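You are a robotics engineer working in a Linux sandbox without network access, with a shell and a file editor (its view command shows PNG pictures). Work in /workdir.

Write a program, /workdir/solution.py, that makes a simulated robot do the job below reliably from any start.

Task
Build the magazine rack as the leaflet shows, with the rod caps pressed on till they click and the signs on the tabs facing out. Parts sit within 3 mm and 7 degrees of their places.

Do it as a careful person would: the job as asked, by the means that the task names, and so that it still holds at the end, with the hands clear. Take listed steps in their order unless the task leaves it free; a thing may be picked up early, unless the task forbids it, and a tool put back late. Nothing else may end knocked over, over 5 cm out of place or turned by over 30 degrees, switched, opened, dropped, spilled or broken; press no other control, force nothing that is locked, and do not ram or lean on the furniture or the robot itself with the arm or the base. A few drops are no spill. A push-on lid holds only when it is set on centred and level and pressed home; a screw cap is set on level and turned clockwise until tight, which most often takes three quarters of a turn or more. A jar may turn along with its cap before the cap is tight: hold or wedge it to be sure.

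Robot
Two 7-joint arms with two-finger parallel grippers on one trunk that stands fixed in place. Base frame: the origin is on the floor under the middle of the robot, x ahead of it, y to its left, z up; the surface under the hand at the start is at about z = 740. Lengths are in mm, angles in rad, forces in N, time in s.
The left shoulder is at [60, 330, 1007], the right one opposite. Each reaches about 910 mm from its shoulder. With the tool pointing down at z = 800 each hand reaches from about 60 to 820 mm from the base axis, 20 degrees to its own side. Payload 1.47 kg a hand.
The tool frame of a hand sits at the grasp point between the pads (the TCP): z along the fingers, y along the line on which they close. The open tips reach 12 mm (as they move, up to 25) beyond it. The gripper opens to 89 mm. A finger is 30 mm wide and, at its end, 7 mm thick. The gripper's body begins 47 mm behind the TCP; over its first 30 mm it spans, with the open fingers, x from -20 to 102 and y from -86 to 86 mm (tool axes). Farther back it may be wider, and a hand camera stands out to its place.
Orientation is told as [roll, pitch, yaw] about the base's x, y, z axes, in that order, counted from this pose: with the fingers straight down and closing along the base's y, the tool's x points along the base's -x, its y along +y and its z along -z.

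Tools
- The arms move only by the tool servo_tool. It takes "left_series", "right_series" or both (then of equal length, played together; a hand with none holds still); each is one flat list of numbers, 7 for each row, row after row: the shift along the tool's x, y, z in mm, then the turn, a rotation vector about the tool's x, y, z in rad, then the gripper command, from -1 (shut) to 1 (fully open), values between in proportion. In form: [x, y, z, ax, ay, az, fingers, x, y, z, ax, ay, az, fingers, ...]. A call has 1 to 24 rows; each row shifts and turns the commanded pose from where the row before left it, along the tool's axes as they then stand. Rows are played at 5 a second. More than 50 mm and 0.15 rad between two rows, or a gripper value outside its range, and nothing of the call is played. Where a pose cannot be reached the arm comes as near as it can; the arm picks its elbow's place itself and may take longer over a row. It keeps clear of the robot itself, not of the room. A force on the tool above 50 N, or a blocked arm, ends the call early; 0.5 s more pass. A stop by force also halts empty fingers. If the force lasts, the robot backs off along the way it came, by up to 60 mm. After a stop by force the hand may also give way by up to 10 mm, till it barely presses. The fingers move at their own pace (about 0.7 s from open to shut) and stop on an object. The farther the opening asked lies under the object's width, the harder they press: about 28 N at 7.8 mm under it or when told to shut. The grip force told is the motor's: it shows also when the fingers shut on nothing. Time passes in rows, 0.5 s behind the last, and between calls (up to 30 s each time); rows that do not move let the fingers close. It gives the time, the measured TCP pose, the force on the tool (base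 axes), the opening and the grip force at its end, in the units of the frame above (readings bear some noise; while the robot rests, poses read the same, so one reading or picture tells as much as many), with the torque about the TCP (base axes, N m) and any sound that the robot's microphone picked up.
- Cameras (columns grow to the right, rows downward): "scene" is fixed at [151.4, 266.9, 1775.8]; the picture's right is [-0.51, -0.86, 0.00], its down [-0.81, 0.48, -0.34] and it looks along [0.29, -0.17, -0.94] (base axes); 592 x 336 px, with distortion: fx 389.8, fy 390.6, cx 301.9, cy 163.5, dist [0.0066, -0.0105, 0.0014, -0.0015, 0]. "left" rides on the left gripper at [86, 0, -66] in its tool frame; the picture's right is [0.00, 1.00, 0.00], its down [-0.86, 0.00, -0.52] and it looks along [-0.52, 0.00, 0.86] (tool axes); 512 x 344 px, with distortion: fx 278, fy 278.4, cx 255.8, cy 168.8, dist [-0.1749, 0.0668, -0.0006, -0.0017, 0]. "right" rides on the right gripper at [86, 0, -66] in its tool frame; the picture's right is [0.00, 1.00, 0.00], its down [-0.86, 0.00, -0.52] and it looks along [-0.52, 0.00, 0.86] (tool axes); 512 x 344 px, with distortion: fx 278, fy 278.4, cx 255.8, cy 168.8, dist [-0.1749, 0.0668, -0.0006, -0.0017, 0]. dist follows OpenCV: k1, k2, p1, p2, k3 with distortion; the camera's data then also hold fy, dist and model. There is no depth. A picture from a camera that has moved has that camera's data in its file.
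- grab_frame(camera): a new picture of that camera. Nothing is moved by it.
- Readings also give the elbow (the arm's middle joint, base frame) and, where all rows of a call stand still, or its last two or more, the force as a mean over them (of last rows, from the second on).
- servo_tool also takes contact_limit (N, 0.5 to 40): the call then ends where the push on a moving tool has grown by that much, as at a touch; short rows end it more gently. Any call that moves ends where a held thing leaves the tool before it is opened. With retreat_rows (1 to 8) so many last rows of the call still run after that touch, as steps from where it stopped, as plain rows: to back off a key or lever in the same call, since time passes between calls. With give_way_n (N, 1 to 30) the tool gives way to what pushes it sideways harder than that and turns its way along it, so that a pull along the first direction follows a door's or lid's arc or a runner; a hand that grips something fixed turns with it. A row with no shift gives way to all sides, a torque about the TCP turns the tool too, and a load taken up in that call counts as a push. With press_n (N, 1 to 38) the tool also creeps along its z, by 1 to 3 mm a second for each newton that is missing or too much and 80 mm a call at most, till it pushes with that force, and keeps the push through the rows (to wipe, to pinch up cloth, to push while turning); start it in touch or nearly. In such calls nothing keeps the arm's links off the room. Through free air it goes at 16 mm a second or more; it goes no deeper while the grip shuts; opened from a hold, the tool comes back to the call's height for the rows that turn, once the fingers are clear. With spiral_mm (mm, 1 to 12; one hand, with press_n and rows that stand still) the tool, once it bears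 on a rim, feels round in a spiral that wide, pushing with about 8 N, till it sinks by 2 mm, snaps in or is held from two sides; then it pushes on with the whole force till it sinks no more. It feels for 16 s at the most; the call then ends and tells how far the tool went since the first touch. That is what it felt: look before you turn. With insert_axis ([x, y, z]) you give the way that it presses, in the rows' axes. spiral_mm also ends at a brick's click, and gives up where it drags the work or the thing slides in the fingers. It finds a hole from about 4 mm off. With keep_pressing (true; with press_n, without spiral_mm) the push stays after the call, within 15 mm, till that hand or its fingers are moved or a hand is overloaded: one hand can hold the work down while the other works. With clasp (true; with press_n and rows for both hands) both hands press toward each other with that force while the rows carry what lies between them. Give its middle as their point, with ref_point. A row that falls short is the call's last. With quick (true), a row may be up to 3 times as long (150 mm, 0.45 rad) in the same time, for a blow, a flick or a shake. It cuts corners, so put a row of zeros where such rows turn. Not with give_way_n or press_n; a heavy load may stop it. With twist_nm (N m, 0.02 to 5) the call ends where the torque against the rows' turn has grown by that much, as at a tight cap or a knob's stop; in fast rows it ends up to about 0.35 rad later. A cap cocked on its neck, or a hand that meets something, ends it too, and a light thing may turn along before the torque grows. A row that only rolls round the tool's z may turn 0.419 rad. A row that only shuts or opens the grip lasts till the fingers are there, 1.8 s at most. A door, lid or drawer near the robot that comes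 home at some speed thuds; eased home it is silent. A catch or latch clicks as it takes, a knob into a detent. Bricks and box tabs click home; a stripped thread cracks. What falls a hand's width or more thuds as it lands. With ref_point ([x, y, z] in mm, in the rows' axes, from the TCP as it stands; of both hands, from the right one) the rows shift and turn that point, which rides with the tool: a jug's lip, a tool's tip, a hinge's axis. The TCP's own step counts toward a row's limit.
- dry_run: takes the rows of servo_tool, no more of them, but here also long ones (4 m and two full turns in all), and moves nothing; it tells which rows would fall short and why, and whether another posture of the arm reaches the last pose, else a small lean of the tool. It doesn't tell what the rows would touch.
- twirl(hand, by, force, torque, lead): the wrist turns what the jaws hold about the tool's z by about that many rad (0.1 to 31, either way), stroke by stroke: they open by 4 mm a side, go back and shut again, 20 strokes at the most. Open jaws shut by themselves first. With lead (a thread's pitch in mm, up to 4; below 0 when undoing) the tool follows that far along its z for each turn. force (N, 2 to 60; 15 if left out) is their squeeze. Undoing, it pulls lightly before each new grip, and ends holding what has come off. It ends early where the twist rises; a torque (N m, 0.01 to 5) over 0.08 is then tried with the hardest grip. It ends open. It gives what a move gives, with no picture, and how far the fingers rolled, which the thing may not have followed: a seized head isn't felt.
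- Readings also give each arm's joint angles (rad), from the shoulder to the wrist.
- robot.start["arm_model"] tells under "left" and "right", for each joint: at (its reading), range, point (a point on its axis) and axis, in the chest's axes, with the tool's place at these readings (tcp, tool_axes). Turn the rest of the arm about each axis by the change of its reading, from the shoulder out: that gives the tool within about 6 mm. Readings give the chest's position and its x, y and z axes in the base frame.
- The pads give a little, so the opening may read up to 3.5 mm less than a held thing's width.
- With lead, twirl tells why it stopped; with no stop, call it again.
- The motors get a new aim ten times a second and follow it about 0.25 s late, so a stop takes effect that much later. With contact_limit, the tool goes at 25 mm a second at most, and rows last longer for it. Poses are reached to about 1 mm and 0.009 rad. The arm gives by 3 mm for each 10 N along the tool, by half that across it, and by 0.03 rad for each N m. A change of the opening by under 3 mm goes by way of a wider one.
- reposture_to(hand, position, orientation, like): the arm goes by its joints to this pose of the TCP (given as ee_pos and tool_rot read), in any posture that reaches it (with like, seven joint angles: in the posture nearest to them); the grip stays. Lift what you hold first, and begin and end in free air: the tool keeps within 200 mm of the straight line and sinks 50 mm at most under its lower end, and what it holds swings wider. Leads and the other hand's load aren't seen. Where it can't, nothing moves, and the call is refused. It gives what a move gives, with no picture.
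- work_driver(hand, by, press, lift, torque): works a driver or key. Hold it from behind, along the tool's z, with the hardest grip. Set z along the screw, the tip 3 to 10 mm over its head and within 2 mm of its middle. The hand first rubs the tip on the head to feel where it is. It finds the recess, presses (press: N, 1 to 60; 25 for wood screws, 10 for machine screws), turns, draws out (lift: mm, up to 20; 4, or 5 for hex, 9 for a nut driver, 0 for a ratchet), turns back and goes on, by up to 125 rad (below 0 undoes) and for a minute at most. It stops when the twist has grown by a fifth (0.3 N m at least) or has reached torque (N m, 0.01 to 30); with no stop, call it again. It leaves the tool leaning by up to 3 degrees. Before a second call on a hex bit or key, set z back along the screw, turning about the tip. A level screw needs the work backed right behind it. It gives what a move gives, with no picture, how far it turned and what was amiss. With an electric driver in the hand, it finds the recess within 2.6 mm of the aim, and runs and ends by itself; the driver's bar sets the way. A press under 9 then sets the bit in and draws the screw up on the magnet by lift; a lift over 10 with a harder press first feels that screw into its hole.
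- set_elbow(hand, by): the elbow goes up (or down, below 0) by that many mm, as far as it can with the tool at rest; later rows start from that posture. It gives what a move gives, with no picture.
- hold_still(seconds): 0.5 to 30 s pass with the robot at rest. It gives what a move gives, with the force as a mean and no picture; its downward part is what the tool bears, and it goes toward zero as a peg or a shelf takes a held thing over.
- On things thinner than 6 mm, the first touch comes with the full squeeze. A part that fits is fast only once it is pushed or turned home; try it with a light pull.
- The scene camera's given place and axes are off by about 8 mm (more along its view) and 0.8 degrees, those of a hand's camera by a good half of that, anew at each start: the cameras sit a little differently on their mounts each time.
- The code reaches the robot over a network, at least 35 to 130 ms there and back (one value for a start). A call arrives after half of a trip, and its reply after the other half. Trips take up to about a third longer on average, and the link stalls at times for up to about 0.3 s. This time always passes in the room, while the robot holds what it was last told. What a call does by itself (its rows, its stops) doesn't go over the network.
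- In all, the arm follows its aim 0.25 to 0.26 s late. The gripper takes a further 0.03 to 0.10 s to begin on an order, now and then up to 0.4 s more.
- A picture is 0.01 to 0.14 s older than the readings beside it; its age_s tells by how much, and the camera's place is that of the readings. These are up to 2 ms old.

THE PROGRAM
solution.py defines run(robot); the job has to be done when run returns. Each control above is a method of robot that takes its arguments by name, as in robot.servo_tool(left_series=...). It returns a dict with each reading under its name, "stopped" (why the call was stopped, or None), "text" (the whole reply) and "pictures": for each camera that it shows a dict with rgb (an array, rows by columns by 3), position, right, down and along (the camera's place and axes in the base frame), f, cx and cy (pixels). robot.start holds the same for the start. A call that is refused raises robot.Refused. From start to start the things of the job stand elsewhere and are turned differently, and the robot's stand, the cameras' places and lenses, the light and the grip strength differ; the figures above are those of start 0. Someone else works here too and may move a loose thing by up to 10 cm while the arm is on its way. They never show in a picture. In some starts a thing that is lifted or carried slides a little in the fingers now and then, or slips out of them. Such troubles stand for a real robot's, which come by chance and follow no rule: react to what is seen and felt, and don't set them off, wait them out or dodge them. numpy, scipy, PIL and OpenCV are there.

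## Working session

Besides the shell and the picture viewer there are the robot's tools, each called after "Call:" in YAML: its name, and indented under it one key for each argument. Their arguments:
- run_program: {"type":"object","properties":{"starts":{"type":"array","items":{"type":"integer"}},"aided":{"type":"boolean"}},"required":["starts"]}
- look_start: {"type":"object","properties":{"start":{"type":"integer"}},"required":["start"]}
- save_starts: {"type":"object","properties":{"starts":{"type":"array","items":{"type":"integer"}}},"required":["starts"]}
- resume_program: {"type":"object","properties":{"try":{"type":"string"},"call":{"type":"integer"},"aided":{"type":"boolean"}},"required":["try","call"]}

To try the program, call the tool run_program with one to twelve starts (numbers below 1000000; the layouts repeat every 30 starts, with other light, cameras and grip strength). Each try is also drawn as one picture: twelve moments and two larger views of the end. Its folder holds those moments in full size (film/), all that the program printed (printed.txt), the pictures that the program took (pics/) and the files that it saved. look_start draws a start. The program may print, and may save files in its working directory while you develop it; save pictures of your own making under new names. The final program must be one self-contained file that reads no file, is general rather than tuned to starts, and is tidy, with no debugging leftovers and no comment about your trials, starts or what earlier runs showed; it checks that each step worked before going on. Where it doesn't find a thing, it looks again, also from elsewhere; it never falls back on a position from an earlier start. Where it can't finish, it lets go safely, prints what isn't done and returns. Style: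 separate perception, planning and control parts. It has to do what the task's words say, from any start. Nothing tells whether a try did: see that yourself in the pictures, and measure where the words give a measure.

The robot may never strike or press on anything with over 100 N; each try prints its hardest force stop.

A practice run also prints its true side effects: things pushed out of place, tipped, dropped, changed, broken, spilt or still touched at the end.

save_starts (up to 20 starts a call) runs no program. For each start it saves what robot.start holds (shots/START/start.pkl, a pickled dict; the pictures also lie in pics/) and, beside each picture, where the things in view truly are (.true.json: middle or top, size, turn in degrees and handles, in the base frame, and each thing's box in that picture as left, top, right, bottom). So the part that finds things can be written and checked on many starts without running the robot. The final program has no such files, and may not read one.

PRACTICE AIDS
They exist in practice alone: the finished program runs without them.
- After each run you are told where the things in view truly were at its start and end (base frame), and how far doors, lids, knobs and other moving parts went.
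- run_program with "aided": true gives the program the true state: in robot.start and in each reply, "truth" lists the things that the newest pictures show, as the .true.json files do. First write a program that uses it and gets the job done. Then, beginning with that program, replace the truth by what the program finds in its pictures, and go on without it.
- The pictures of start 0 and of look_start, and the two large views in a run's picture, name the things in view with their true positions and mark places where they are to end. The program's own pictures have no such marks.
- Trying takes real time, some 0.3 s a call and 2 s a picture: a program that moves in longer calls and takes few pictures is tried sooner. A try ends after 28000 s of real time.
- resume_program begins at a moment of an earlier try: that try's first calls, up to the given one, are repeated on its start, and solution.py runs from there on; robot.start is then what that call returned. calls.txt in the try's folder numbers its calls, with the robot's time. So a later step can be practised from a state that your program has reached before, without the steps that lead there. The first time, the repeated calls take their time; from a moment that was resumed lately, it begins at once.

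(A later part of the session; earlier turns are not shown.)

```bash
cd /workdir && cat src/4_things.py src/5_plan.py
```

```text
# ---------------------------------------------------------------------------------------------
# Perception: the base and the calibration of the cameras on it
# ---------------------------------------------------------------------------------------------

def slot_rectangles():
    """(x, y, length, width) of the base's slots."""
    return ([(SLOT_X, k * SLOT_PITCH, *SLOT_SIZE) for k in range(-2, 3)]
            + [(TAB_SLOT_X, (k - 1.5) * SLOT_PITCH, *TAB_SLOT_SIZE) for k in range(4)])


def rectangle_outline(x, y, length, width, sense, step):
    pieces = []
    for side in (-1, 1):
        dx, dy = length / 2 - 2, width / 2 - 2
        pieces.append(edge((x - dx, y + side * width / 2, 0), (x + dx, y + side * width / 2, 0),
                           (0, side * sense, 0), step[0]))
        pieces.append(edge((x + side * length / 2, y - dy, 0), (x + side * length / 2, y + dy, 0),
                           (side * sense, 0, 0), step[1]))
    return joined(pieces)


BASE_RIM = rectangle_outline(0, 0, *BASE_SIZE[:2], 1, (12, 8))
BASE_OUTLINE = joined([BASE_RIM, *(rectangle_outline(*slot, -1, (16, 5)) for slot in slot_rectangles())])
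BASE_SHAPE = Shape(lambda eye: BASE_OUTLINE, BRIGHT)


def hidden_by(box, points, eye):
    """Which points lie in or behind a box, given by its lowest and highest corner."""
    shares = (box[:, None] - points) / (eye - points + 1e-9)
    enter, leave = shares.min(0).max(1), shares.max(0).min(1)
    return (leave > np.maximum(enter, 0)) & (enter < 1)


def base_shape(boxes):
    """What the parts that stand in these boxes leave to be seen of the base."""
    def outline(eye):
        hidden = np.zeros(len(BASE_OUTLINE.points), bool)
        for box in boxes:
            hidden |= hidden_by(box, BASE_OUTLINE.points, eye)
        return BASE_OUTLINE.only(~hidden)
    return Shape(outline, BRIGHT)


def box_round(plate, slot):
    """The room that a plate takes up in its slot, however it leans."""
    reach = plate.thickness / 2 + 0.05 * plate.height
    corners = slot @ grid((-plate.length / 2 - 2, plate.length / 2 + 2), (-reach, reach), (-1, plate.height - 8))
    return np.array([corners.min(0), corners.max(0)])


def relief(grey, valid):
    """Brightness against that of the surroundings, so that shadows count for little."""
    level = np.log(np.maximum(grey, 0) + 10).astype(np.float32)
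    weight = valid.astype(np.float32)
    around = cv2.GaussianBlur(level * weight, (0, 0), 4) / (cv2.GaussianBlur(weight, (0, 0), 4) + 1e-6)
    return np.clip(cv2.GaussianBlur(level, (0, 0), 0.7) - around, -0.3, 0.3) * weight


def base_pattern(yaw, cell):
    """The base as it looks from above when turned so."""
    steps = span(184, cell / 2)
    x, y, _ = (at(yaw=yaw).inv() @ grid(steps, steps)).T
    grey = np.where((np.abs(x) < BASE_SIZE[0] / 2) & (np.abs(y) < BASE_SIZE[1] / 2), 170.0, 80.0)
    for slot_x, slot_y, length, width in slot_rectangles():
        grey[(np.abs(x - slot_x) < length / 2) & (np.abs(y - slot_y) < width / 2)] = 60
    grey = cv2.GaussianBlur(grey.reshape(len(steps), -1), (0, 0), 0.8)[::2, ::2]
    return relief(grey, np.ones_like(grey))


def find_base(view, height=MAT_Z + BASE_SIZE[2]):
    """Searches a whole picture for the base."""
    cell = 2.0
    xs, ys = view.pose.p[0] + span(420, cell), view.pose.p[1] + span(560, cell)
    colours, valid = view.from_above(at(z=height), xs, ys)
    picture = relief(colours @ BRIGHT, valid)
    best = Found(Pose(), -np.inf)
    for yaw in span(45, 1.5):
        pattern = base_pattern(yaw, cell)
        match = cv2.matchTemplate(picture, pattern, cv2.TM_CCORR)
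        row, column = np.array(np.unravel_index(match.argmax(), match.shape)) + len(pattern) // 2
        if match.max() > best.quality:
            best = Found(at(xs[row], ys[column], height, yaw=yaw), match.max())
    return fit([view], BASE_SHAPE, best.pose, (5, 5, 8, 0.5, 0.5, 2))


def refind_base(views, shape, rack):
    """The base near where it stood or, if it is not there, anywhere around."""
    found = fit(views, shape, rack, (3, 3, 0, 0, 0, 1), reaches=(8, 4, 2.5, 1.5))
    if found.quality > GOOD_FIT:
        return found
    poses = [rack @ at(yaw=yaw) for yaw in span(15, 1.5)]
    candidates = distinct(search(views, shape, poses, grid(span(110, 2.5), span(110, 2.5))), (10, 10, 9), 5)
    return max((fit(views, shape, rough.pose, (3, 3, 0, 0, 0, 1)) for rough in candidates), key=lambda f: f.quality)


def calibrate(views, rack):
    """Finds the cameras' mounting errors and the base's pose from pictures of the base from several sides."""
    cameras = list(dict.fromkeys(view.camera for view in views))
    on_rim = (np.arange(len(BASE_OUTLINE.points)) < len(BASE_RIM.points)).astype(int)
    level = at(*rack.p, yaw=rack.yaw)
    slack = np.r_[20, 20, 10, 5e-4, 5e-4, 0.05, np.tile([6, 6, 6, 0.01, 0.01, 0.01, 0.4, 0.4], len(cameras))]
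    values = np.r_[np.zeros(6), *(np.r_[camera.mount_error, 0, 0] for camera in cameras)]

    def share_of(trial, camera):
        return trial[6:].reshape(-1, 8)[cameras.index(camera)]

    def apply():
        for camera in cameras:
            camera.mount_error = share_of(values, camera)[:6]
        for view in views:
            view.update()

    def misses(trial):
        points = level.nudged(trial) @ BASE_OUTLINE.points
        result = []
        for view, (pixels, normal, found, _) in zip(views, edges):
            own = share_of(trial, view.camera)
            projected = view.project(points, (view.tool @ CAMERA_MOUNT).nudged(own))
            result.append((((projected - pixels) * normal).sum(1) + own[6 + on_rim])[found])
        return np.concatenate(result)

    apply()
    rough = [next(search([view], BASE_SHAPE, [rack], grid(span(14, 1), span(14, 1)))).pose for view in views]
    poses = [fit([view], BASE_SHAPE, pose, (5, 5, 8, 1, 1, 1)).pose for view, pose in zip(views, rough)]
    for reach in (2.5, 2.5, 2, 1.5):
        edges = [nearby_edges(view, BASE_OUTLINE.placed(pose), BRIGHT, reach) for view, pose in zip(views, poses)]
        for softness in (3, 1, 0.3):
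            values = solve(misses, values, slack, softness, worth=150 * len(views))
        apply()
        poses = [level.nudged(values)] * len(views)
    shown = sum(shown.sum() for *_, shown in edges)
    return Found(poses[0], np.sum(np.abs(misses(values)) < 0.7) / max(shown, 1))


# ---------------------------------------------------------------------------------------------
# Perception: the loose parts
# ---------------------------------------------------------------------------------------------

class Colour(NamedTuple):
    hue: float
    hue_slack: float
    least_saturation: float
    tint: tuple

    def matches(self, rgb, leeway=0.0):
        hue, saturation, value = cv2.cvtColor(np.float32(rgb).reshape(1, -1, 3), cv2.COLOR_RGB2HSV)[0].T
        like = np.abs((hue - self.hue + 180) % 360 - 180) < self.hue_slack
        return (like & (saturation > self.least_saturation - leeway) & (value > 15)).reshape(np.shape(rgb)[:-1])


COLOURS = {
    "red": Colour(0, 12, 0.6, (1, -0.6, -0.4)),
    "green": Colour(115, 40, 0.35, (-0.5, 1, -0.5)),
    "pink": Colour(334, 19, 0.25, (0.7, -1, 0.3)),
    "yellow": Colour(44, 14, 0.7, (0.6, 0.4, -1)),
    "blue": Colour(213, 22, 0.5, (-1, 0, 1)),
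}
WOOD = (0.7, 0, -0.7)


def plate_vertices(plate):
    return np.array([(x, side * plate.thickness / 2, z) for x, z in plate.outline for side in (-1, 1)], float)


def round_vertices(profile):
    turns = np.linspace(0, 2 * np.pi, 20, endpoint=False)
    return np.array([(radius * np.cos(turn), y, radius * np.sin(turn)) for y, radius in profile for turn in turns])


def body_shape(bodies, step, tint=None, shown=None):
    """A thing made of convex bodies; `shown` picks the points of its outline that nothing covers."""
    def outline(eye):
        whole = joined([silhouette(vertices, eye, step) for vertices in bodies])
        return whole.only(shown(*whole.points.T)) if shown else whole
    return Shape(outline, tint)


def top_edge_shape(plate, tint):
    """The narrow upper face of a standing board, which shows even among other boards."""
    top = plate.outline[2:-2]
    half = plate.thickness / 2
    outline = joined([edge((a[0], side * half, a[1]), (b[0], side * half, b[1]), (0, side, 0), 6)
                      for a, b in zip(top, top[1:]) for side in (-1, 1)])
    return Shape(lambda eye: outline, tint)


def face_shape(plate, step):
    """The face of a flat part that is turned toward the eye."""
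    def outline(eye):
        y = np.sign(eye[1]) * plate.thickness / 2
        corners = plate.outline
        return joined([edge((a[0], y, a[1]), (b[0], y, b[1]), unit(np.array([b[1] - a[1], 0, a[0] - b[0]])), step)
                       for a, b in zip(corners, corners[1:] + corners[:1])])
    return Shape(outline)


def distinct(candidates, apart, count):
    """The first few of the candidates that do not lie on an earlier one."""
    kept = []
    for candidate in candidates:
        if all((np.abs(other.pose.step_to(candidate.pose)[:3]) > apart).any() for other in kept):
            kept.append(candidate)
            if len(kept) == count:
                break
    return kept


def colour_spots(view, colour, plane):
    """Where patches of a colour lie on a plane, in its frame; the purest and largest come first."""
    for leeway in (0, 0.1, 0.2):
        mask = cv2.morphologyEx(np.uint8(colour.matches(view.rgb, leeway)) * view.free, cv2.MORPH_OPEN, np.ones((3, 3)))
        _, _, sizes, centres = cv2.connectedComponentsWithStats(mask)
        areas = sizes[:, cv2.CC_STAT_AREA]
        yield from (view.on_plane(centres[k], plane) for k in np.argsort(-areas) if k and 30 < areas[k] < 5000)


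def best_fits(views, shape, candidates, slack):
    fits = [fit(views, shape, candidate.pose, slack) for candidate in candidates]
    for f in fits: note('cand', P6(f.pose), round(f.quality, 2))
    return sorted((found for found in fits if found.quality > GOOD_FIT), key=lambda found: -found.quality)


def find_boards(views, mat, part):
    """Boards that stand on the project board, left of the base."""
    near = BASE_SIZE[1] / 2 + 10
    shifts = grid(span(96, 8), np.arange(near, near + 350))
    candidates = distinct(search(views, part.at_rest, [mat], shifts), (300, 15, 9), 4)
    return best_fits(views, part.at_rest, candidates, (3, 2, 1, 0, 0, 1))


def find_rods(views, mat, part):
    """Rods that lie on their rests, right of the base."""
    shifts = grid(span(170, 2), span(90, 3) - BASE_SIZE[1] / 2 - ROD_LENGTH - 70, [ROD_REST])
    candidates = distinct(search(views, part.at_rest, [mat], shifts), (15, 300, 9), 3)
    return best_fits(views, part.at_rest, candidates, (2, 3, 1, 0.5, 0, 1))


def find_coloured(views, mat, part):
    """Small parts of one colour that lie or stand on the project board, right of the base."""
    level = mat @ at(z=part.height)
    spots = [Found(level @ Pose(spot), 1) for view in views for spot in colour_spots(view, part.colour, level)
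             if -550 < spot[1] < -BASE_SIZE[1] / 2 - 15 and abs(spot[0]) < 220]
    candidates = []
    for spot, _ in distinct(spots, (8, 8, 9), 6):
        poses = [spot @ at(yaw=part.yaw + turn) @ Pose(-part.middle) for turn in span(10, 10)]
        candidates.append(next(search(views, part.at_rest, poses, grid(span(12, 1), span(12, 1)))))
    return best_fits(views, part.at_rest, distinct(candidates, (10, 10, 9), 4), (2, 2, 0.5, 0.5, 0, 4))


def find_along(views, shape, place, reach):
    """A part of the rack that may have shifted across the boards."""
    rough = next(search(views, shape, [place], grid([0], span(reach, 0.5))))
    return fit(views, shape, rough.pose, (0.5, 2, 0.5, 0, 0, 0.3))


# ---------------------------------------------------------------------------------------------
# Planning: poses of the tool, grasps and places
# ---------------------------------------------------------------------------------------------

SHOULDERS = {"left": np.array([60.0, 330.0]), "right": np.array([60.0, -330.0])}
CAMERA_DIP = 58.8                  # how far the camera looks below the level when the fingers point down
DIP = 4.5                          # how deep a tilted plate's corner goes into its slot at first


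def tool_at(place, yaw, lean=0.0):
    """Fingers down, with the camera looking toward the yaw; a lean swings both that way."""
    return at(*place, pitch=-lean, yaw=yaw) @ FINGERS_DOWN


def viewpoint(target, apart, yaw, dip):
    """The tool's pose from which its camera looks at a point."""
    axes = (tool_at((0, 0, 0), yaw, CAMERA_DIP - dip) @ CAMERA_MOUNT).axes
    return Pose(np.array(target) - apart * axes[:, 2], axes) @ CAMERA_MOUNT.inv()


def upright_posture(side, tool):
    """Rough joint angles for a pose, with the elbow over the line from the shoulder to the hand."""
    dx, dy = tool.p[:2] - SHOULDERS[side]
    sense = 1 if side == "right" else -1
    azimuth = np.arctan2(dy, dx)
    wrist = (sense * (azimuth - np.radians(tool.yaw))) % (2 * np.pi) - np.pi
    return [float(sense * azimuth), 0.0, 0.0, 2.0, 0.0, 1.1, float(wrist)]


def pinch(point, yaw, lean, width, depth):
    """The tool's pose in which the shut fingers' tips reach so far past a point."""
    return tool_at(point, yaw, lean) @ at(z=depth - tip_reach(width))


class Part(NamedTuple):
    """How a kind of part is found and taken."""
    name: str
    finder: Callable
    lookouts: tuple                # sets of viewpoints in the rack's frame, to be tried in turn
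    at_rest: Shape
    carried: Shape
    grasp: Pose                    # the tool in the part's frame
    width: float                   # between the fingers
    opening: float
    colour: Colour = None
    middle: np.ndarray = None      # of its coloured patch, in its frame
    height: float = 0.0            # of that middle over the project board
    yaw: float = 0.0


def board_part(plate, tint):
    lookouts = [[viewpoint((x, y, 110), apart, 180, 80) for y in ys]
                for x, apart, ys in ((0, 270, (170, 260, 350)), (30, 300, (400, 300, 200)))]
    return Part(plate.name, find_boards, lookouts, top_edge_shape(plate, tint), face_shape(plate, 6),
                pinch((0, 0, plate.height), 180, 0, plate.thickness, 19.5), plate.thickness, 22)


def rod_part():
    bodies = [round_vertices(ROD_SHAFT), round_vertices(ROD_HEAD)]
    lookouts = [[viewpoint((70, -275, 0), 250, 90, 75)],
                [viewpoint((0, -300, 0), 330, 90, 80), viewpoint((60, -300, 0), 330, 130, 70)]]
    return Part("rod", find_rods, lookouts, body_shape(bodies, 4, WOOD), body_shape(bodies, 4),
                pinch((0, -18.5, 0), 90, 25, 22, 9), 22, 40)


def cap_part():
    red = COLOURS["red"]
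    shape = body_shape([round_vertices(CAP_BODY)], 2, red.tint)
    lookouts = [[viewpoint((-20, -260, 0), 240, 270, 55)], [viewpoint((20, -250, 0), 320, 250, 60)]]
    return Part("rod cap", find_coloured, lookouts, shape, shape, pinch((0, 16.5, 0), 270, 8, 22, 3.8), 22, 40,
                red, np.array([0, 11.0, 0]), 11)


def tab_part(name):
    colour = COLOURS[name]
    body = [plate_vertices(TAB)]
    lookouts = [[viewpoint((-105, -250, 0), 270, 0, 66)], [viewpoint((-90, -240, 0), 340, -25, 68)]]
    return Part(f"{name} tab", find_coloured, lookouts, body_shape(body, 2, colour.tint, lambda x, y, z: z > 12),
                body_shape(body, 2), pinch((0, 6, TAB.height), -90, 13, TAB.length, 12.5), TAB.length, 48,
                colour, np.array([0, 0, 24.0]), 24, 90)


BOARD_PARTS = {DIVIDER: board_part(DIVIDER, BRIGHT), END_BOARD: board_part(END_BOARD, None)}
ROD_PART = rod_part()
CAP_PART = cap_part()
HEAD_END = body_shape([round_vertices(ROD_HEAD)], 2, None, lambda x, y, z: y < -5)
CAP_END = body_shape([round_vertices(CAP_BODY)], 2, CAP_PART.colour.tint, lambda x, y, z: y > 8)

# (target on the rack, distance, yaw, dip)
CALIBRATION_SIGHTS = {
    "left": (((30, -50, 0), 300, 180, 58), ((-50, 50, 0), 270, 180, 85), ((0, 0, 0), 330, 270, 85),
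             ((0, 30, 0), 330, 235, 55), ((0, -30, 0), 330, 115, 70)),
    "right": (((0, 0, 0), 330, 170, 85), ((50, -50, 0), 300, 130, 60), ((-50, -50, 0), 290, 90, 74),
              ((0, 0, 0), 330, 90, 45)),
}
OVER_ALL = END_BOARD.height + 45   # with the TCP so high over the base, a hand and a small part clear every board
CLEAR_OF_RACK = -210.0             # and right of this y they pass beside it
INSPECTION = at(SLOT_X, 2 * SLOT_PITCH, END_BOARD.height - 5)
INSPECTOR = viewpoint((SLOT_X, 30, 120), 420, 90, 40)
WATCH_POST = viewpoint((SLOT_X, -100, 40), 320, 90, 75)
TOP_VIEWS = [viewpoint((SLOT_X, y, 100), 300, 180, 85) for y in (40, 115, -115)]
PARKING = {"left": tool_at((0, 230, 290), 180), "right": tool_at((0, -400, 290), 90)}


def base_lookouts(side, yaw):
    """Further places from which a hand sees the base, without turning much."""
    y = 70 if side == "left" else -70
    return [viewpoint((-20, y, 0), 380, yaw, 80), viewpoint((0, y, 0), 430, yaw, 70)]


def board_slot(index):
    return at(SLOT_X, index * SLOT_PITCH)


def tab_slot(index):
    """Counted from the left; a tab's y axis points out of its sign."""
    return at(TAB_SLOT_X, (1.5 - index) * SLOT_PITCH, yaw=90)


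def rod_place(end):
    """At the near (-1) or far (1) end of the boards."""
    return at(SLOT_X + end * HOLE_X, min(END_BOARD_SLOTS) * SLOT_PITCH - END_BOARD.thickness / 2, HOLE_Z - SLOT_DEPTH)


def cap_place(rod):
    return rod @ at(y=ROD_LENGTH - CAP_BORE_DEPTH)


def tilted_in(slot, plate, inset, across, lift, tilt):
    """A plate with one lower corner dipped into its slot, when the lift is 0; it tilts about the slot's rim."""
    rim = np.array([-plate.length / 2, 0, DIP])
    return slot @ at(rim[0] + inset, across, lift, pitch=-tilt) @ Pose(-rim)


def next_try(misses):
    """Where across a slot to try, given the places at which the plate stood on the rim."""
    spots = span(5, 0.1)
    belief = (1 + (spots / 0.8) ** 2) ** -1.5
    for miss in misses:
        belief *= 1 - 0.8 * np.exp(-0.5 * ((spots - miss) / 0.55) ** 2)
    return spots[ndimage.gaussian_filter1d(belief, 6).argmax()]


def route(start, end):
    """The corners of a way in the rack's frame: up, across and down. Right of the rack it may stay lower."""
    def raised(pose, height=None):
        return pose.shifted(UP * max(0.0, (height or (OVER_ALL if pose.p[1] > CLEAR_OF_RACK else 110)) - pose.p[2]))

    up, down = raised(start), raised(end)
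    if (up.p[1] > CLEAR_OF_RACK) == (down.p[1] > CLEAR_OF_RACK):
        return [up, down, end]
    border = up.nudged(up.step_to(down) * (CLEAR_OF_RACK - up.p[1]) / (down.p[1] - up.p[1]))
    return [up, raised(border, OVER_ALL), down, end]
```

```bash
cd /workdir && cat src/6_control.py dev/hook.py dev/off.py
```

```text
# ---------------------------------------------------------------------------------------------
# Control: the hands
# ---------------------------------------------------------------------------------------------

MAX_ROWS = 24


class Link:
    """The robot, with its newest readings and the sounds that it has heard."""

    def __init__(self, robot):
        self.robot = robot
        self.readings = dict(robot.start)
        self.sounds = ""

    def call(self, tool, **arguments):
        try:
            reply = getattr(self.robot, tool)(**arguments)
        except self.robot.Refused as refusal:
            raise Trouble(f"the robot refused {tool}: {refusal}") from refusal
        self.readings.update(reply)
        self.sounds += str(reply.get("heard") or "")
        return reply

    def play(self, moves, **options):
        """Runs one hand or both through poses, one to a row. Tells why they were stopped, if they were."""
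        for first in range(0, max(map(len, moves.values())), MAX_ROWS):
            ways = {hand: [hand.aim, *stations[first:first + MAX_ROWS]] for hand, stations in moves.items()}
            series = {f"{hand.side}_series": hand.rows(way) for hand, way in ways.items()}
            stopped = self.call("servo_tool", **series, **options)["stopped"]
            if not stopped and any(distance(hand.pose, way[-1]) > 15 for hand, way in ways.items()):
                stopped = "out of reach"
            for hand, way in ways.items():
                hand.aim = nearest_on(way, hand.pose) if stopped else way[-1]
            if stopped:
                return stopped
        return None

    def together(self, targets, rows, **options):
        """Moves both hands at once, each in a straight line."""
        return self.play({hand: between(hand.aim, target, rows) for hand, target in targets.items()}, **options)


def between(start, end, count):
    way = start.step_to(end)
    return [start.nudged(way * (k + 1) / count) for k in range(count)]


def nearest_on(way, tool):
    """The commanded pose after a stop: it lies on the rows' line, as far along as the tool got."""
    behind = way[0].shifted(10 * unit(way[0].p - way[1].p))
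    line = [pose for a, b in zip([behind, *way], way) for pose in between(a, b, int(10 * distance(a, b)) + 5)]
    nearest = min(line, key=lambda pose: distance(pose, tool))
    return nearest if distance(nearest, tool) < 4 else tool


class Hand:
    """One arm with its gripper and camera."""

    def __init__(self, link, side):
        self.link, self.side = link, side
        self.camera = Camera()
        self.aim = self.pose
        self.opening = FULL_GAP

    def reading(self, name):
        return self.link.readings[f"{self.side}_{name}"]

    @property
    def pose(self):
        return at(*self.reading("ee_pos"), *np.degrees(self.reading("tool_rot"))) @ FINGERS_DOWN

    @property
    def gap(self):
        return self.reading("finger_gap")

    def holds(self, part):
        return -3.5 < self.gap - part.width < 2

    def look(self):
        picture = self.link.call("grab_frame", camera=self.side)["pictures"][self.side]
        return View(picture, self.camera, self.pose, self.gap)

    def rows(self, way):
        grip = 2 * self.opening / FULL_GAP - 1
        return [float(value) for a, b in zip(way, way[1:]) for value in (*a.step_to(b), grip)]

    def _stations(self, waypoints, step, most=np.inf):
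        stations = []
        for start, end in zip((self.aim, *waypoints), waypoints):
            turn = np.linalg.norm(start.step_to(end)[3:])
            count = max(distance(start, end) / step, turn / min(0.14, step / 150))
            stations += between(start, end, int(min(most, np.ceil(count - 1e-3))))
        return stations or [self.aim]

    def go(self, *waypoints, step=40, rest=0):
        """Moves through free air in straight lines, by `step` mm a row.

        The tool scatters about its commanded pose, so each arrival corrects only a share of what it is off.
        """
        stopped = self.link.play({self: self._stations(waypoints, step) + [waypoints[-1]] * rest})
        if stopped:
            raise Trouble(f"the {self.side} hand did not get through: {stopped}")
        self.aim = self.aim.nudged(0.35 * self.aim.step_to(self.pose))

    def close_in(self, target, way, distances):
        """Goes to a pose in stages, from a direction, to arrive more exactly."""
        for apart in (*distances, 0):
            self.go(target.shifted(apart * np.asarray(way)), step=20)

    def feel(self, target, limit, step):
        """Moves until the push on the hand has grown by the limit. Tells whether it met something."""
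        return bool(self.link.play({self: self._stations([target], step, MAX_ROWS)}, contact_limit=limit))

    def open_to(self, opening, rest=2):
        self.opening = opening
        self.link.play({self: [self.aim] * rest})

    def swing_to(self, target):
        """Goes to a pose by the joints and takes a posture with the elbow up."""
        angles = Rotation.from_matrix(target.axes @ FINGERS_DOWN.axes).as_euler("xyz")
        reply = self.link.call("reposture_to", hand=self.side, position=target.p.tolist(),
                               orientation=angles.tolist(), like=upright_posture(self.side, target))
        self.aim = self.pose
        if reply["stopped"]:
            raise Trouble(f"the {self.side} arm was stopped: {reply['stopped']}")




# ===== development hooks =====
import pickle as _pk, sys as _sys
np.set_printoptions(precision=2, suppress=True, linewidth=200)
def P6(p): return np.r_[p.p, Rotation.from_matrix(p.axes).as_euler('xyz', degrees=True)].round(2)
_LOG = []
class _Spy:
    def __init__(s, r):
        s.old = []; s._r = r; s.start = r.start; s.Refused = r.Refused; s.f = open('trace.txt', 'w')
        if 'FROM' in globals():
            _LOG.extend(_pk.load(open(f'/workdir/runs/{FROM[0]}/log.pk', 'rb'))[:FROM[1] + 1]); s.start = {}
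            for o in _LOG:
                if not isinstance(o[2], str): s.start.update(o[2])
        else: _LOG.append(('start', {}, s.start))
    def __getattr__(s, n):
        def call(**k):
            if len(_LOG) < len(s.old):
                o = s.old[len(_LOG)]; assert o[0] == n, ('replay differs', len(_LOG), o[0], n)
                _LOG.append(o)
                if isinstance(o[2], str): raise s.Refused(o[2])
                return o[2]
            try: rep = getattr(s._r, n)(**k)
            except s.Refused as e:
                _LOG.append((n, k, str(e))); print(len(_LOG) - 1, n, 'REFUSED', e, file=s.f, flush=True); raise
            _LOG.append((n, k, rep))
            hs = [h for h in ('left', 'right') if h + '_series' in k or k.get('hand') == h]
            o = {a: b for a, b in k.items() if 'series' not in a and a not in ('position', 'orientation', 'like', 'hand')}
            line = f"{len(_LOG)-1} {n[:5]} {o or ''}"
            for h in hs:
                if h + '_ee_pos' in rep:
                    line += f" t{rep['time_s']} {h[0]} n{len(k.get(h+'_series',[]))//7} {rep[h+'_ee_pos']} {np.degrees(rep[h+'_tool_rot']).round(1)} F{rep[h+'_wrist_force']} T{rep[h+'_torque']} g{rep[h+'_finger_gap']} e{rep[h+'_elbow'][2]:.0f}"
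            ex = [l for l in rep.get('text', '').split('\n') if not l.startswith(('left_', 'right_', 'chest', 'time_s', 'taken', 'left joints', 'right joints'))]
            print(line, *ex, file=s.f, flush=True)
            return rep
        return call
def note(*a):
    print(f'[{len(_LOG)-1}]', *a, file=_NOTES, flush=True)
_NOTES = open('notes.txt', 'w') if 'OFFLINE' not in globals() else _sys.stdout
_run = run
def run(robot):
    try: _run(_Spy(robot))
    finally: _pk.dump(_LOG, open('log.pk', 'wb'))
def dev_steps(b):
    steps = b.steps()
    if 'FROM' not in globals(): return steps
    rd = {}; V = []
    for n, k, r in _LOG:
        if isinstance(r, str): continue
        rd.update(r)
        if n == 'grab_frame' and len(V) < 10:
            h = k['camera']; V.append(View(r['pictures'][h], getattr(b, h).camera, at(*rd[h+'_ee_pos'], *np.degrees(rd[h+'_tool_rot'])) @ FINGERS_DOWN, rd[h+'_finger_gap']))
    b.rack = calibrate(V, find_base(V[0]).pose).pose
    b.mat = b.rack @ at(z=-20)
    done = [n for n, _ in steps][:[n for n, _ in steps].index(FROM[2])]
    for n, f in steps:
        if n in done and n.startswith(('divider', 'end board')): b.boards[f.args[1]] = f.args[0]
        if n in done and n.endswith(' tab'): b.tabs[f.args[0]] = tab_part(f.args[1])
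    b.tab_hand = b.left if b.rack.p[1] < 135 else b.right
    for h in (b.left, b.right): h.opening = 0 if h.reading('finger_force') > 10 else h.gap
    if 'EXTRA' in globals(): return [('extra', lambda: EXTRA(b))]
    return steps[[n for n, _ in steps].index(FROM[2]):]
# offline helpers
import glob,pickle,sys,time,os
exec(''.join(open(f).read() for f in sorted(glob.glob('/workdir/src/[1-9]*.py'))))
np.set_printoptions(precision=2,suppress=True,linewidth=200)
def P6(p): return np.r_[p.p,Rotation.from_matrix(p.axes).as_euler('xyz',degrees=True)].round(2)
def oldview(f,cam,h):
    p=pickle.load(open(f,'rb'));r=p['read']
    return View(p,cam,at(*r[h+'_ee_pos'],*np.degrees(r[h+'_tool_rot']))@FINGERS_DOWN,r[h+'_finger_gap'])
def draw(v,items=(),s=2,gam=.7,crop=None,label=''):
    im=(255*(np.clip(v.rgb,0,255)/255)**gam).astype(np.uint8)[...,::-1].copy(); im[v.free==0,0]=90
    im=cv2.resize(im,None,fx=s,fy=s,interpolation=cv2.INTER_CUBIC);allp=[]
    for k,(sh,po) in enumerate(items):
        px=v.project(sh.placed(po,v).points);allp.append(px)
        for u in ((px+.5)*s-.5): cv2.circle(im,(int(u[0]*16),int(u[1]*16)),12,[(0,255,0),(255,255,0),(255,0,255)][k%3],-1,cv2.LINE_AA,4)
    if crop and allp:
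        a=np.concatenate(allp);lo=np.maximum(a.min(0)-crop,0)*s;hi=(a.max(0)+crop)*s; im=im[int(lo[1]):int(hi[1]),int(lo[0]):int(hi[0])].copy()
    if im.size==0: im=np.zeros((20,20,3),np.uint8)
    cv2.putText(im,str(label),(2,12),0,.45,(0,255,255))
    return im
def pack(ims,cols,f='/tmp/a.png'):
    R=[]
    for k in range(0,len(ims),cols):
        r=ims[k:k+cols];h=max(i.shape[0] for i in r); R.append(np.hstack([np.pad(i,((0,h-i.shape[0]),(0,4),(0,0))) for i in r]))
    w=max(i.shape[1] for i in R); cv2.imwrite(f,np.vstack([np.pad(i,((0,4),(0,w-i.shape[1]),(0,0))) for i in R]))
def load(run):
    """views by call number"""
    log=pickle.load(open(f'/workdir/runs/{run}/log.pk','rb')); cams={'left':Camera(),'right':Camera()}; rd={}; V={}
    for i,(n,k,r) in enumerate(log):
        if isinstance(r,str): continue
        rd.update(r)
        if n=='grab_frame' and k['camera']!='scene':
            h=k['camera']; V[i]=View(r['pictures'][h],cams[h],at(*rd[h+'_ee_pos'],*np.degrees(rd[h+'_tool_rot']))@FINGERS_DOWN,rd[h+'_finger_gap']); V[i].side=h; V[i].gap=rd[h+'_finger_gap']
    for v in V.values(): v.update()
    return log,V
def note(*a): print(*a)
```

```bash
cd /workdir && cat src/7_steps.py
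```

```text
# ---------------------------------------------------------------------------------------------
# The job, step by step
# ---------------------------------------------------------------------------------------------

class Builder:
    """Knows the hands, where the rack stands and what is in it, and does the leaflet's steps."""

    def __init__(self, robot):
        self.link = Link(robot)
        self.left, self.right = Hand(self.link, "left"), Hand(self.link, "right")
        self.rack = self.mat = None
        self.sightings = {}
        self.boards = {}
        self.tabs = {}
        self.loads = {}

    def travel(self, hand, target, opening=None, step=40, rest=0):
        """Takes a hand over everything to a pose. Its fingers move only once they are up."""
        corners = [self.rack @ pose for pose in route(self.rack.inv() @ hand.aim, self.rack.inv() @ target)]
        if opening not in (None, hand.opening):
            if distance(hand.aim, corners[0]) > 5:
                hand.go(corners.pop(0), step=step)
            hand.opening = opening
        hand.go(*corners, step=step, rest=rest)

    def look_from(self, hand, viewpoint_on_rack):
        opening = None if hand in self.loads else FULL_GAP
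        self.travel(hand, self.rack @ viewpoint_on_rack, opening=opening, rest=2)
        return hand.look()

    def park(self, hand):
        self.travel(hand, self.mat @ at(z=BASE_SIZE[2]) @ PARKING[hand.side])

    # Step 1: the base -------------------------------------------------------------------------

    def survey_base(self):
        for hand in (self.left, self.right):
            hand.go(hand.aim.shifted((0, 0, max(0.0, TABLE_Z + 340 - hand.aim.p[2]))))
        self.right.swing_to(tool_at((400, -400, TABLE_Z + 340), 120))
        overviews = [viewpoint((x, y, MAT_Z), 450, 180, 80) for x, y in ((450, 130), (450, 330), (400, -70))]
        self.left.swing_to(overviews[0])
        for overview in overviews:
            self.left.go(overview)
            views = [self.left.look()]
            self.rack, quality = find_base(views[0])
            if quality > GOOD_FIT:
                break
        else:
            raise Trouble("the base is not to be seen")
        for hand in (self.left, self.right):
            views += [self.look_from(hand, viewpoint(*sight)) for sight in CALIBRATION_SIGHTS[hand.side]]
            self.rack, quality = calibrate(views, self.rack)
            self.mat = self.rack @ at(z=-BASE_SIZE[2])
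            note('cal', P6(self.rack), quality, hand.camera.mount_error * [1, 1, 1, 1e3, 1e3, 1e3])
            if quality < GOOD_FIT:
                raise Trouble("the pictures of the base do not agree")
            if hand is self.left:
                self.park(hand)

    def follow_base(self, hand, view, noise=0.9):
        """Keeps up with the base, which stands loose. Tells whether the picture showed it about where it was."""
        boxes = [box_round(plate, board_slot(index)) for index, plate in self.boards.items()]
        shape = base_shape(boxes + [box_round(TAB, tab_slot(index)) for index in self.tabs])
        found = first = refind_base([view], shape, self.rack)
        for lookout in base_lookouts(hand.side, (self.rack.inv() @ hand.aim).yaw):
            if found.quality < GOOD_FIT:
                note('base lost', found.quality)
                found = refind_base([self.look_from(hand, lookout)], shape, self.rack)
        note('base', P6(self.rack.inv() @ found.pose)[[0, 1, 5]], round(found.quality, 2))
        if found.quality < GOOD_FIT:
            raise Trouble("the base is not to be seen")
        corners = grid((-130, 130), (-80, 80))
        shift = np.linalg.norm(found.pose @ corners - self.rack @ corners, axis=1).max()
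        if shift > noise:
            self.rack = found.pose
        return found is first and shift < 5

    # Taking parts -----------------------------------------------------------------------------

    def sight(self, hand, part):
        """Where such a part lies, from an earlier look or a new one."""
        known = self.sightings.setdefault(part.name, [])
        for lookout in part.lookouts:
            if not known:
                known += part.finder([self.look_from(hand, place) for place in lookout], self.mat, part)
        if not known:
            raise Trouble(f"no {part.name} is to be seen")
        return known.pop(0).pose

    def fetch(self, hand, part):
        """Takes a part and lifts it out of its holder. Gives its pose in the tool's frame."""
        for _ in range(4):
            place = self.sight(hand, part)
            above = (place @ part.grasp).shifted((0, 0, 55))
            self.travel(hand, above, opening=part.opening, rest=2)
            place, quality = fit([hand.look()], part.at_rest, place, (1.5, 1.5, 0.3, 0, 0, 1))
            note('close', part.name, P6(self.rack.inv() @ place), round(quality, 2))
            if quality > 0.4 and self.grip(hand, part, place):
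                held = hand.pose.inv() @ place
                self.loads[hand] = part, hand.aim
                hand.go(hand.aim.shifted((0, 0, 25)), step=10)
                return held
            hand.go(above)
            self.sightings[part.name].clear()
        raise Trouble(f"the {part.name} could not be taken")

    def grip(self, hand, part, place):
        """Shuts the fingers on a part; a little higher, if they catch on its holder."""
        grasp = place @ part.grasp
        hand.close_in(grasp.shifted(28 * UP), UP, (12,))
        if hand.feel(grasp, limit=5, step=4):
            return False
        for lift in (0, 1, 2):
            if lift:
                hand.go(grasp.shifted(lift * UP))
            hand.open_to(0)
            note('grip', lift, hand.gap, P6(grasp.inv() @ hand.pose))
            if hand.holds(part):
                return True
            hand.open_to(part.opening)
        return False

    def measure_held(self, hand, view, part, held, slack):
        guess = hand.pose @ held
        found = fit([view], part.carried, guess, slack, reaches=(8, 4, 2.5, 1.5))
        note('held', P6(guess.inv() @ found.pose), round(found.quality, 2))
        if not hand.holds(part):
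            raise Trouble(f"the {part.name} has left the fingers")
        return hand.pose.inv() @ found.pose

    # Steps 2, 3 and 6: flat parts into slots --------------------------------------------------

    def enter_slot(self, hand, held, plate, slot):
        """Dips one corner into the slot, slides it to the slot's end and levels the plate. Tells whether it is in."""
        inset = plate.inset
        corner = held @ (-plate.length / 2, 0, 0)

        def tool(lift, tilt=plate.tilt):
            return tilted_in(slot, plate, inset, across, lift, tilt) @ held.inv()

        misses = []
        for _ in range(8):
            across = next_try(misses)
            hand.close_in(tool(DIP + 2.5), UP, () if misses else (8, 4))
            blocked = hand.feel(tool(0), limit=3, step=0.7)
            note('peck', round(across, 2), blocked, (slot.inv() @ hand.pose @ corner).round(2), hand.reading('wrist_force'))
            if not blocked:
                break
            misses.append((slot.inv() @ hand.pose @ corner)[1])
        else:
            return False
        inset = -2.0
        wall = hand.feel(tool(0), limit=3, step=0.7)
        inset = (slot.inv() @ hand.aim @ held @ (-plate.length / 2, 0, DIP))[0] + plate.length / 2
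        note('wall', wall, round(inset, 2), hand.reading('wrist_force'))
        if hand.feel(tool(-1, tilt=0), limit=6, step=1.2):
            note('level blocked', P6(slot.inv() @ hand.pose @ held), hand.reading('wrist_force'))
            return False
        inset += 0.6
        hand.feel(tool(-1, tilt=0), limit=6, step=1.2)
        return (slot.inv() @ hand.pose @ held).p[2] < -3.5

    def release(self, hand, part, opening):
        """Lets the part settle between barely opened fingers before they leave it."""
        hand.open_to(part.width + 3.5, rest=4)
        self.loads.pop(hand, None)
        if opening != hand.opening:
            hand.open_to(opening)
        hand.go(hand.aim.shifted((0, 0, 30)), step=10)

    def inspect_board(self, part, held):
        """Shows the carried board to the right camera."""
        shown = self.rack @ INSPECTION @ held.inv()
        self.left.go(self.left.aim.shifted(UP * (shown.p[2] - self.left.aim.p[2])), shown, step=30, rest=2)
        view = self.look_from(self.right, INSPECTOR)
        self.follow_base(self.right, view)
        guess = self.left.pose @ held
        grip = at(z=part.grasp.p[2] - 15)
        poses = [guess @ grip @ at(pitch=pitch) @ grip.inv() for pitch in span(12, 1)]
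        rough = next(search([view], part.carried, poses, grid(span(15, 1.5), [0], span(15, 1.5))))
        found = fit([view], part.carried, rough.pose, (2, 0.3, 2, 0.2, 1, 0.1))
        note('held', P6(guess.inv() @ found.pose), round(found.quality, 2))
        if found.quality < 0.4 or not self.left.holds(part):
            raise Trouble(f"the {part.name} has left the fingers")
        step = guess.step_to(found.pose) * (1, 0, 1, 0, 1, 0)
        return held.nudged(step)

    def set_board(self, plate, index):
        hand, part = self.left, BOARD_PARTS[plate]
        self.travel(self.right, self.rack @ INSPECTOR)
        held = self.fetch(hand, part)
        held = part.grasp.inv().nudged(part.grasp.inv().step_to(held) * (1, 0, 1, 0, 0, 0))
        for _ in range(3):
            held = self.inspect_board(part, held)
            slot = self.rack @ board_slot(index)
            hand.go(*(slot @ at(z=height) @ held.inv() for height in (DIVIDER.height + 5, 25)), step=30)
            if self.enter_slot(hand, held, plate, slot):
                hand.feel(hand.aim.shifted(-10 * UP), limit=10, step=1.2)
                note('seated', P6(slot.inv() @ hand.pose @ held), hand.reading('wrist_force'), hand.reading('torque'))
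                if (slot.inv() @ hand.pose @ held).p[2] < 2.7 - SLOT_DEPTH:
                    self.release(hand, part, part.opening)
                    self.boards[index] = plate
                    return
        raise Trouble(f"the {part.name} does not go into its slot")

    def set_tab(self, index, colour):
        hand = self.tab_hand
        part = tab_part(colour)
        held = self.fetch(hand, part)
        for _ in range(3):
            self.travel(hand, self.rack @ tab_slot(index) @ at(z=DIP + 10) @ held.inv(), step=30, rest=2)
            view = hand.look()
            held = self.measure_held(hand, view, part, held, (0.4, 2, 0.4, 2.5, 0.7, 0.7))
            if self.follow_base(hand, view, noise=0) and self.enter_slot(hand, held, TAB, self.rack @ tab_slot(index)):
                break
        else:
            raise Trouble(f"the {part.name} does not go into its slot")
        note('level', P6((self.rack @ tab_slot(index)).inv() @ hand.pose @ held), hand.reading('wrist_force'), hand.reading('torque'))
        self.release(hand, part, part.width + 3.5)
        self.tabs[index] = part
        seated = self.rack @ tab_slot(index) @ at(z=-SLOT_DEPTH)
        f = fit([hand.look()], part.at_rest, seated, (1, 0.5, 3, 3, 3, 1), reaches=(8, 4, 2.5, 1.5)); note('tab', P6(seated.inv() @ f.pose), round(f.quality, 2))
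        on_top = seated @ pinch((0, 6, TAB.height), -90, 13, 0, 1.4)
        hand.opening = 0
        hand.go(on_top.shifted(12 * UP), rest=3)
        met = hand.feel(on_top.shifted(-4 * UP), limit=5, step=1.2)
        note('pressed', met, P6(on_top.inv() @ hand.pose), (hand.pose.p - on_top.p).round(2), hand.reading('wrist_force'))
        hand.go(on_top.shifted(25 * UP), step=15)

    # Step 4: the rods -------------------------------------------------------------------------

    def thread_rod(self, end):
        hand = self.right
        self.park(self.left)
        self.follow_base(hand, self.look_from(hand, WATCH_POST))
        held = self.fetch(hand, ROD_PART)
        place = self.rack @ rod_place(end)
        before = place @ at(y=-ROD_LENGTH - 15)
        hand.go(before @ at(y=-30) @ held.inv(), before @ held.inv(), step=30, rest=2)
        for _ in range(3):
            held = self.measure_held(hand, hand.look(), ROD_PART, held, (0.5, 0.5, 1.5, 2, 0, 1))
            hand.close_in(before @ at(y=10) @ held.inv(), -place.axes[:, 1], (10, 5))
            blocked = hand.feel(place @ at(y=-1) @ held.inv(), limit=6, step=5)
            note('rod', blocked, P6(place.inv() @ hand.pose @ held), hand.reading('wrist_force'), hand.reading('torque'))
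            if (place.inv() @ hand.pose @ held).p[1] > -3:
                self.straighten_boards(end)
                self.leave(hand, ROD_PART)
                return
            hand.go(before @ held.inv(), step=10)
        raise Trouble("the rod does not go through the boards")

    def leave(self, hand, part):
        hand.open_to(part.opening)
        self.loads.pop(hand, None)
        hand.go(hand.aim @ at(z=-50), step=15)

    def take_rod(self, end):
        """Grips a rod that lies in the rack by its head and brings it to its place. Gives that place."""
        hand = self.right
        view = self.look_from(hand, WATCH_POST)
        self.follow_base(hand, view)
        head = find_along([view], HEAD_END, self.rack @ rod_place(end) @ at(z=-0.7), 16)
        note('head', P6((self.rack @ rod_place(end)).inv() @ head.pose), round(head.quality, 2))
        place = self.rack @ rod_place(end) @ at(y=-1)
        grasp = place @ at(y=place.step_to(head.pose)[1]) @ ROD_PART.grasp
        self.travel(hand, grasp @ at(z=-60), opening=ROD_PART.opening)
        hand.go(grasp @ at(z=-30))
        if not hand.feel(grasp, limit=5, step=5):
            hand.open_to(0)
        if not hand.holds(ROD_PART):
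            raise Trouble("the rod's head could not be gripped")
        hand.go(place @ ROD_PART.grasp, step=3)
        return place

    # Step 5: the caps -------------------------------------------------------------------------

    def press_cap(self, end):
        hand, backer = self.left, self.right
        self.park(backer)
        held = self.fetch(hand, CAP_PART)
        self.travel(hand, cap_place(self.rack @ rod_place(end)) @ at(y=60) @ held.inv(), step=35)
        rod = self.take_rod(end)
        place, inward = cap_place(rod), -rod.axes[:, 1]
        st = lambda t: note(t, P6(place.inv() @ hand.pose @ held), hand.reading('wrist_force'), backer.reading('wrist_force'), (rod.inv() @ backer.pose @ ROD_PART.grasp.inv()).p, self.link.sounds)
        hand.go(place @ at(y=45) @ held.inv(), rest=2)
        held = self.measure_held(hand, hand.look(), CAP_PART, held, (0.5, 1.5, 1.5, 4, 0, 1))
        hand.close_in(place @ at(y=20) @ held.inv(), -inward, (12, 6))
        self.link.sounds = ""
        st(hand.feel(place @ at(y=2) @ held.inv(), limit=8, step=1.5))
        for _ in range(6):
            if "snap" in self.link.sounds:
                break
            st(self.link.together({hand: hand.aim.shifted(1.5 * inward), backer: backer.aim.shifted(-1.5 * inward)}, 2))
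        back = (rod @ ROD_PART.grasp).p - backer.pose.p
        self.link.together({h: h.aim.shifted(h.pose.p + back - h.aim.p) for h in (hand, backer)}, 4)
        st('eased')
        if "snap" not in self.link.sounds:
            raise Trouble("the cap does not click")
        self.leave(hand, CAP_PART)
        self.straighten_boards(end)
        self.leave(backer, ROD_PART)
        note('sounds', self.link.sounds)

    # Setting the rack straight ----------------------------------------------------------------

    def leans(self, views):
        """How far the top of each board lies to the left of its slot."""
        leans = {}
        for index, plate in self.boards.items():
            seated = self.rack @ board_slot(index) @ at(z=-SLOT_DEPTH)
            found = find_along(views, BOARD_PARTS[plate].at_rest, seated, 19)
            leans[index] = seated.step_to(found.pose)[1], found.quality
        note('  leans', [(k, round(float(a), 1), round(float(b), 2)) for k, (a, b) in sorted(leans.items())])
        return {k: v[0] for k, v in leans.items()}

    def straighten_boards(self, end):
        """Stands up the boards that a rod has dragged along, while the right hand still holds that rod."""
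        for _ in range(10):
            view = self.look_from(self.left, TOP_VIEWS[0])
            self.follow_base(self.left, view, noise=2.5)
            index, lean = max(self.leans([view]).items(), key=lambda item: abs(item[1]))
            if abs(lean) < 2.8:
                break
            self.straighten(index, lean, -45 * end)
        self.park(self.left)

    def straighten(self, index, lean, x):
        """Takes a board's top loosely between the fingers and brings it over its slot."""
        hand, plate = self.left, self.boards[index]
        top = self.rack @ board_slot(index) @ at(x, z=plate.height - SLOT_DEPTH)
        grasp = pinch((0, 0, 0), 180, 0, plate.thickness, 10)
        self.travel(hand, top @ at(y=lean, z=25) @ grasp, opening=20)
        if not hand.feel(top @ at(y=lean) @ grasp, limit=4, step=4):
            hand.open_to(plate.thickness + 3.5)
            hand.go(top @ at(y=-1.5 * np.sign(lean)) @ grasp, step=2, rest=2)
            hand.open_to(18)
        hand.go(hand.aim.shifted(25 * UP), step=10)

    def true_up(self):
        for _ in range(5):
            self.park(self.right)
            views = [self.look_from(self.left, place) for place in TOP_VIEWS[1:]]
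            self.follow_base(self.left, views[1], noise=1.5)
            leans = self.leans(views)
            offs = {}
            for end in (-1, 1):
                rod = self.rack @ rod_place(end) @ at(z=-0.7)
                head = find_along(views[1:], HEAD_END, rod, 16)
                cap = find_along(views[:1], CAP_END, cap_place(rod), 16)
                offs[end] = rod.step_to(head.pose)[1] + 0.6
                note('  rod', end, P6(rod.inv() @ head.pose)[:3], round(head.quality, 2), P6(cap_place(rod).inv() @ cap.pose)[:3], round(cap.quality, 2))
            end = max(offs, key=lambda end: abs(offs[end]))
            if abs(offs[end]) < 1.6 and max(map(abs, leans.values())) < 3.5:
                return
            self.park(self.left)
            self.take_rod(end)
            self.straighten_boards(end)
            self.leave(self.right, ROD_PART)
        raise Trouble("the boards and rods do not stay in their places")

    def prepare_tabs(self):
        self.tab_hand, idle = (self.left, self.right) if self.rack.p[1] < 135 else (self.right, self.left)
        self.park(self.left)
        self.park(self.right)
        if idle is self.right:
            idle.go(tool_at((450, -600, 1080), 90))
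        self.tab_hand.swing_to(self.rack @ tool_at((-60, -150, 310), 0))

    def steps(self):
        return [("finding the base", self.survey_base),
                *((f"divider {k + 1}", partial(self.set_board, DIVIDER, slot)) for k, slot in enumerate(DIVIDER_SLOTS)),
                *((f"end board {k + 1}", partial(self.set_board, END_BOARD, slot)) for k, slot in enumerate(END_BOARD_SLOTS)),
                ("near rod", partial(self.thread_rod, -1)), ("far rod", partial(self.thread_rod, 1)),
                ("near cap", partial(self.press_cap, -1)), ("far cap", partial(self.press_cap, 1)),
                ("true", self.true_up),
                ("prep", self.prepare_tabs),
                *((f"{colour} tab", partial(self.set_tab, k, colour)) for k, colour in enumerate(TABS_FROM_LEFT))]


def run(robot):
    builder = Builder(robot)
    for name, step in dev_steps(builder):
        note('=====', name)
        try:
            step()
        except Trouble as trouble:
            print(f"Not done: {name}, since {trouble}")
            note(f"Not done: {name}, since {trouble}")
            return
        if name == globals().get('LAST'): return
```

```bash
cd /workdir && ls runs | tail -20 && ls runs/018_start4 && cat runs/018_start1/notes.txt | tail -60
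```

```text
004_start25
005_start2
005_start3
006_start3
007_start3
008_start3
009_start3
010_start3
011_start3
012_start3
013_start3
014_start3
015_start3
016_start3
017_start3
017_start31
018_start1
018_start10
018_start20
018_start4
calls.txt
film
film.png
log.pk
notes.txt
pics
printed.txt
solution.py
trace.txt
[126] cand [402.31 342.51 747.4   -0.02   0.01  -1.23] 0.27
[126] cand [405.84 376.9  749.39  -0.02   0.01   0.08] 0.27
[128] close end board [ -0.52 211.1  -19.62   0.     0.     0.03] 0.87
[132] grip 0 6.2 [-1.39  1.07 -1.37  0.13  0.01 -0.04]
[136] base [0.26 0.04 0.05] 0.89
[136] held [ 0.95  0.11 -0.5   0.01  0.03  0.02] 0.7
[141] peck 0.0 True [-122.15   -1.34   -0.08] [0.1, 1.5, -0.4]
[143] peck 0.1 True [-122.36    0.03   -0.74] [1.1, 0.4, -0.7]
[145] peck 0.3 False [-120.79    0.63   -4.26] [-0.3, 0.2, -1.4]
[146] wall False -2.0 [2.2, 0.7, -0.7]
[149] seated [ -0.43  -1.07 -10.1   -0.1    0.14  -0.11] [-1.9, 1.1, 6.7] [0.08, 0.18, 0.04]
[152] ===== end board 2
[155] close end board [ -0.92 307.19 -19.93   0.     0.    -0.11] 0.85
[159] grip 0 5.9 [ 0.05  1.26 -1.31  0.13  0.18 -0.05]
[163] base [ 0.12 -0.2   0.13] 1.0
[163] held [ 1.64  0.16 -0.21 -0.1   0.1   0.02] 0.81
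[168] peck 0.0 False [-121.46    0.92   -3.25] [-0.4, 0.2, 0.1]
[169] wall False -2.0 [2.3, -1.2, -1.2]
[172] seated [ -0.54   0.56 -10.4    0.02  -0.02  -0.11] [0.8, -0.8, 8.0] [-0.04, 0.19, 0.0]
[175] ===== near rod
[178] base [ 0.12 -0.15 -0.06] 0.97
[180] cand [ 465.61 -139.91  765.76    0.29    0.01    0.05] 0.87
[180] cand [ 535.9  -139.81  765.57    0.2     0.01    0.07] 0.89
[180] cand [ 260.75 -213.31  766.49    0.13    0.01   -0.1 ] 0.39
[182] close rod [ 120.83 -348.32   -2.62    0.22   -0.      0.1 ] 0.81
[186] grip 0 21.4 [ 0.25  1.7  -0.26 -0.11 -0.12 -0.26]
[189] held [-0.92 -0.39  0.48 -0.24 -0.   -0.45] 0.76
[193] rod True [ 1.47 -5.08 -0.88  0.27  0.11  0.1 ] [-1.5, 0.5, 0.8] [-0.03, 0.0, 0.02]
[195] held [ 0.15 -0.29  0.02  0.65 -0.    0.1 ] 0.75
[199] rod True [  0.26 -31.4   -1.86  -0.    -0.11  -0.01] [0.4, 0.5, 0.5] [0.0, -0.02, -0.04]
[201] held [-0.49 -0.36  0.05  0.3   0.   -0.05] 0.77
[205] rod False [-0.36 -1.36  0.63 -0.1  -0.38 -0.06] [-0.5, -0.2, -0.7] [-0.02, 0.01, -0.01]
[207] base [ -0.29 -46.36   0.05] 0.73
[207]   leans [(-2, 21.6, 0.16), (-1, 0.2, 0.56), (0, 4.7, 0.99), (1, 4.7, 0.93), (2, 12.1, 0.81)]
[216] base lost 0.475
[218] base [-0.05  4.53 -0.24] 0.89
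[218]   leans [(-2, 0.7, 0.17), (-1, 1.6, 0.5), (0, 0.4, 0.96), (1, 0.4, 0.75), (2, 2.6, 0.46)]
[221] ===== far rod
[225] base [ 0.23 41.37  0.1 ] 0.74
[227] close rod [  51.26 -348.41   -2.74    0.3    -0.      0.15] 0.81
[231] grip 0 21.6 [ 0.34  1.12  0.08  0.14 -0.32 -0.09]
[234] held [-0.77 -0.21  0.92 -0.31 -0.   -0.34] 0.76
[238] rod False [0.57 0.76 0.61 0.11 0.05 0.06] [0.2, 0.2, -0.4] [-0.01, 0.02, -0.02]
[240] base [-0.89  0.01  0.03] 0.63
[240]   leans [(-2, 11.4, 0.77), (-1, 0.7, 0.99), (0, 0.9, 0.88), (1, 9.2, 0.9), (2, 11.2, 0.66)]
[249] base lost 0.5789473684210527
[251] base [-0.14  3.34 -0.18] 0.85
[251]   leans [(-2, -3.5, 0.96), (-1, -2.9, 0.96), (0, -2.6, 0.96), (1, 5.8, 0.91), (2, 7.8, 0.64)]
[260] base [-0.22  0.    0.24] 0.71
[260]   leans [(-2, -3.2, 0.98), (-1, -2.7, 0.97), (0, -2.4, 0.94), (1, 5.9, 0.84), (2, -3.0, 0.95)]
[269] base [  3.45 -63.14   0.38] 0.72
[269]   leans [(-2, 18.3, 0.17), (-1, 16.3, 0.39), (0, 18.3, 0.99), (1, 18.6, 0.94), (2, 18.3, 0.91)]
[278] base lost 0.45714285714285713
[280] base [-3.7  22.41  0.18] 0.82
[280]   leans [(-2, 4.3, 0.16), (-1, -13.0, 0.45), (0, -4.8, 0.81), (1, -5.1, 0.71), (2, -7.2, 0.56)]
[286] base [  0.02 -66.22   0.27] 0.74
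[286]   leans [(-2, -9.1, 0.12), (-1, 11.8, 0.16), (0, 7.8, 0.39), (1, 19.3, 0.97), (2, -17.0, 0.59)]
[295] base [  29.44 -104.12    0.09] 0.72
[295]   leans [(-2, 15.0, 0.12), (-1, -4.5, 0.05), (0, -17.8, 0.06), (1, 16.5, 0.11), (2, 8.1, 0.14)]
[296] Not done: far rod, since the left hand did not get through: out of reach
```

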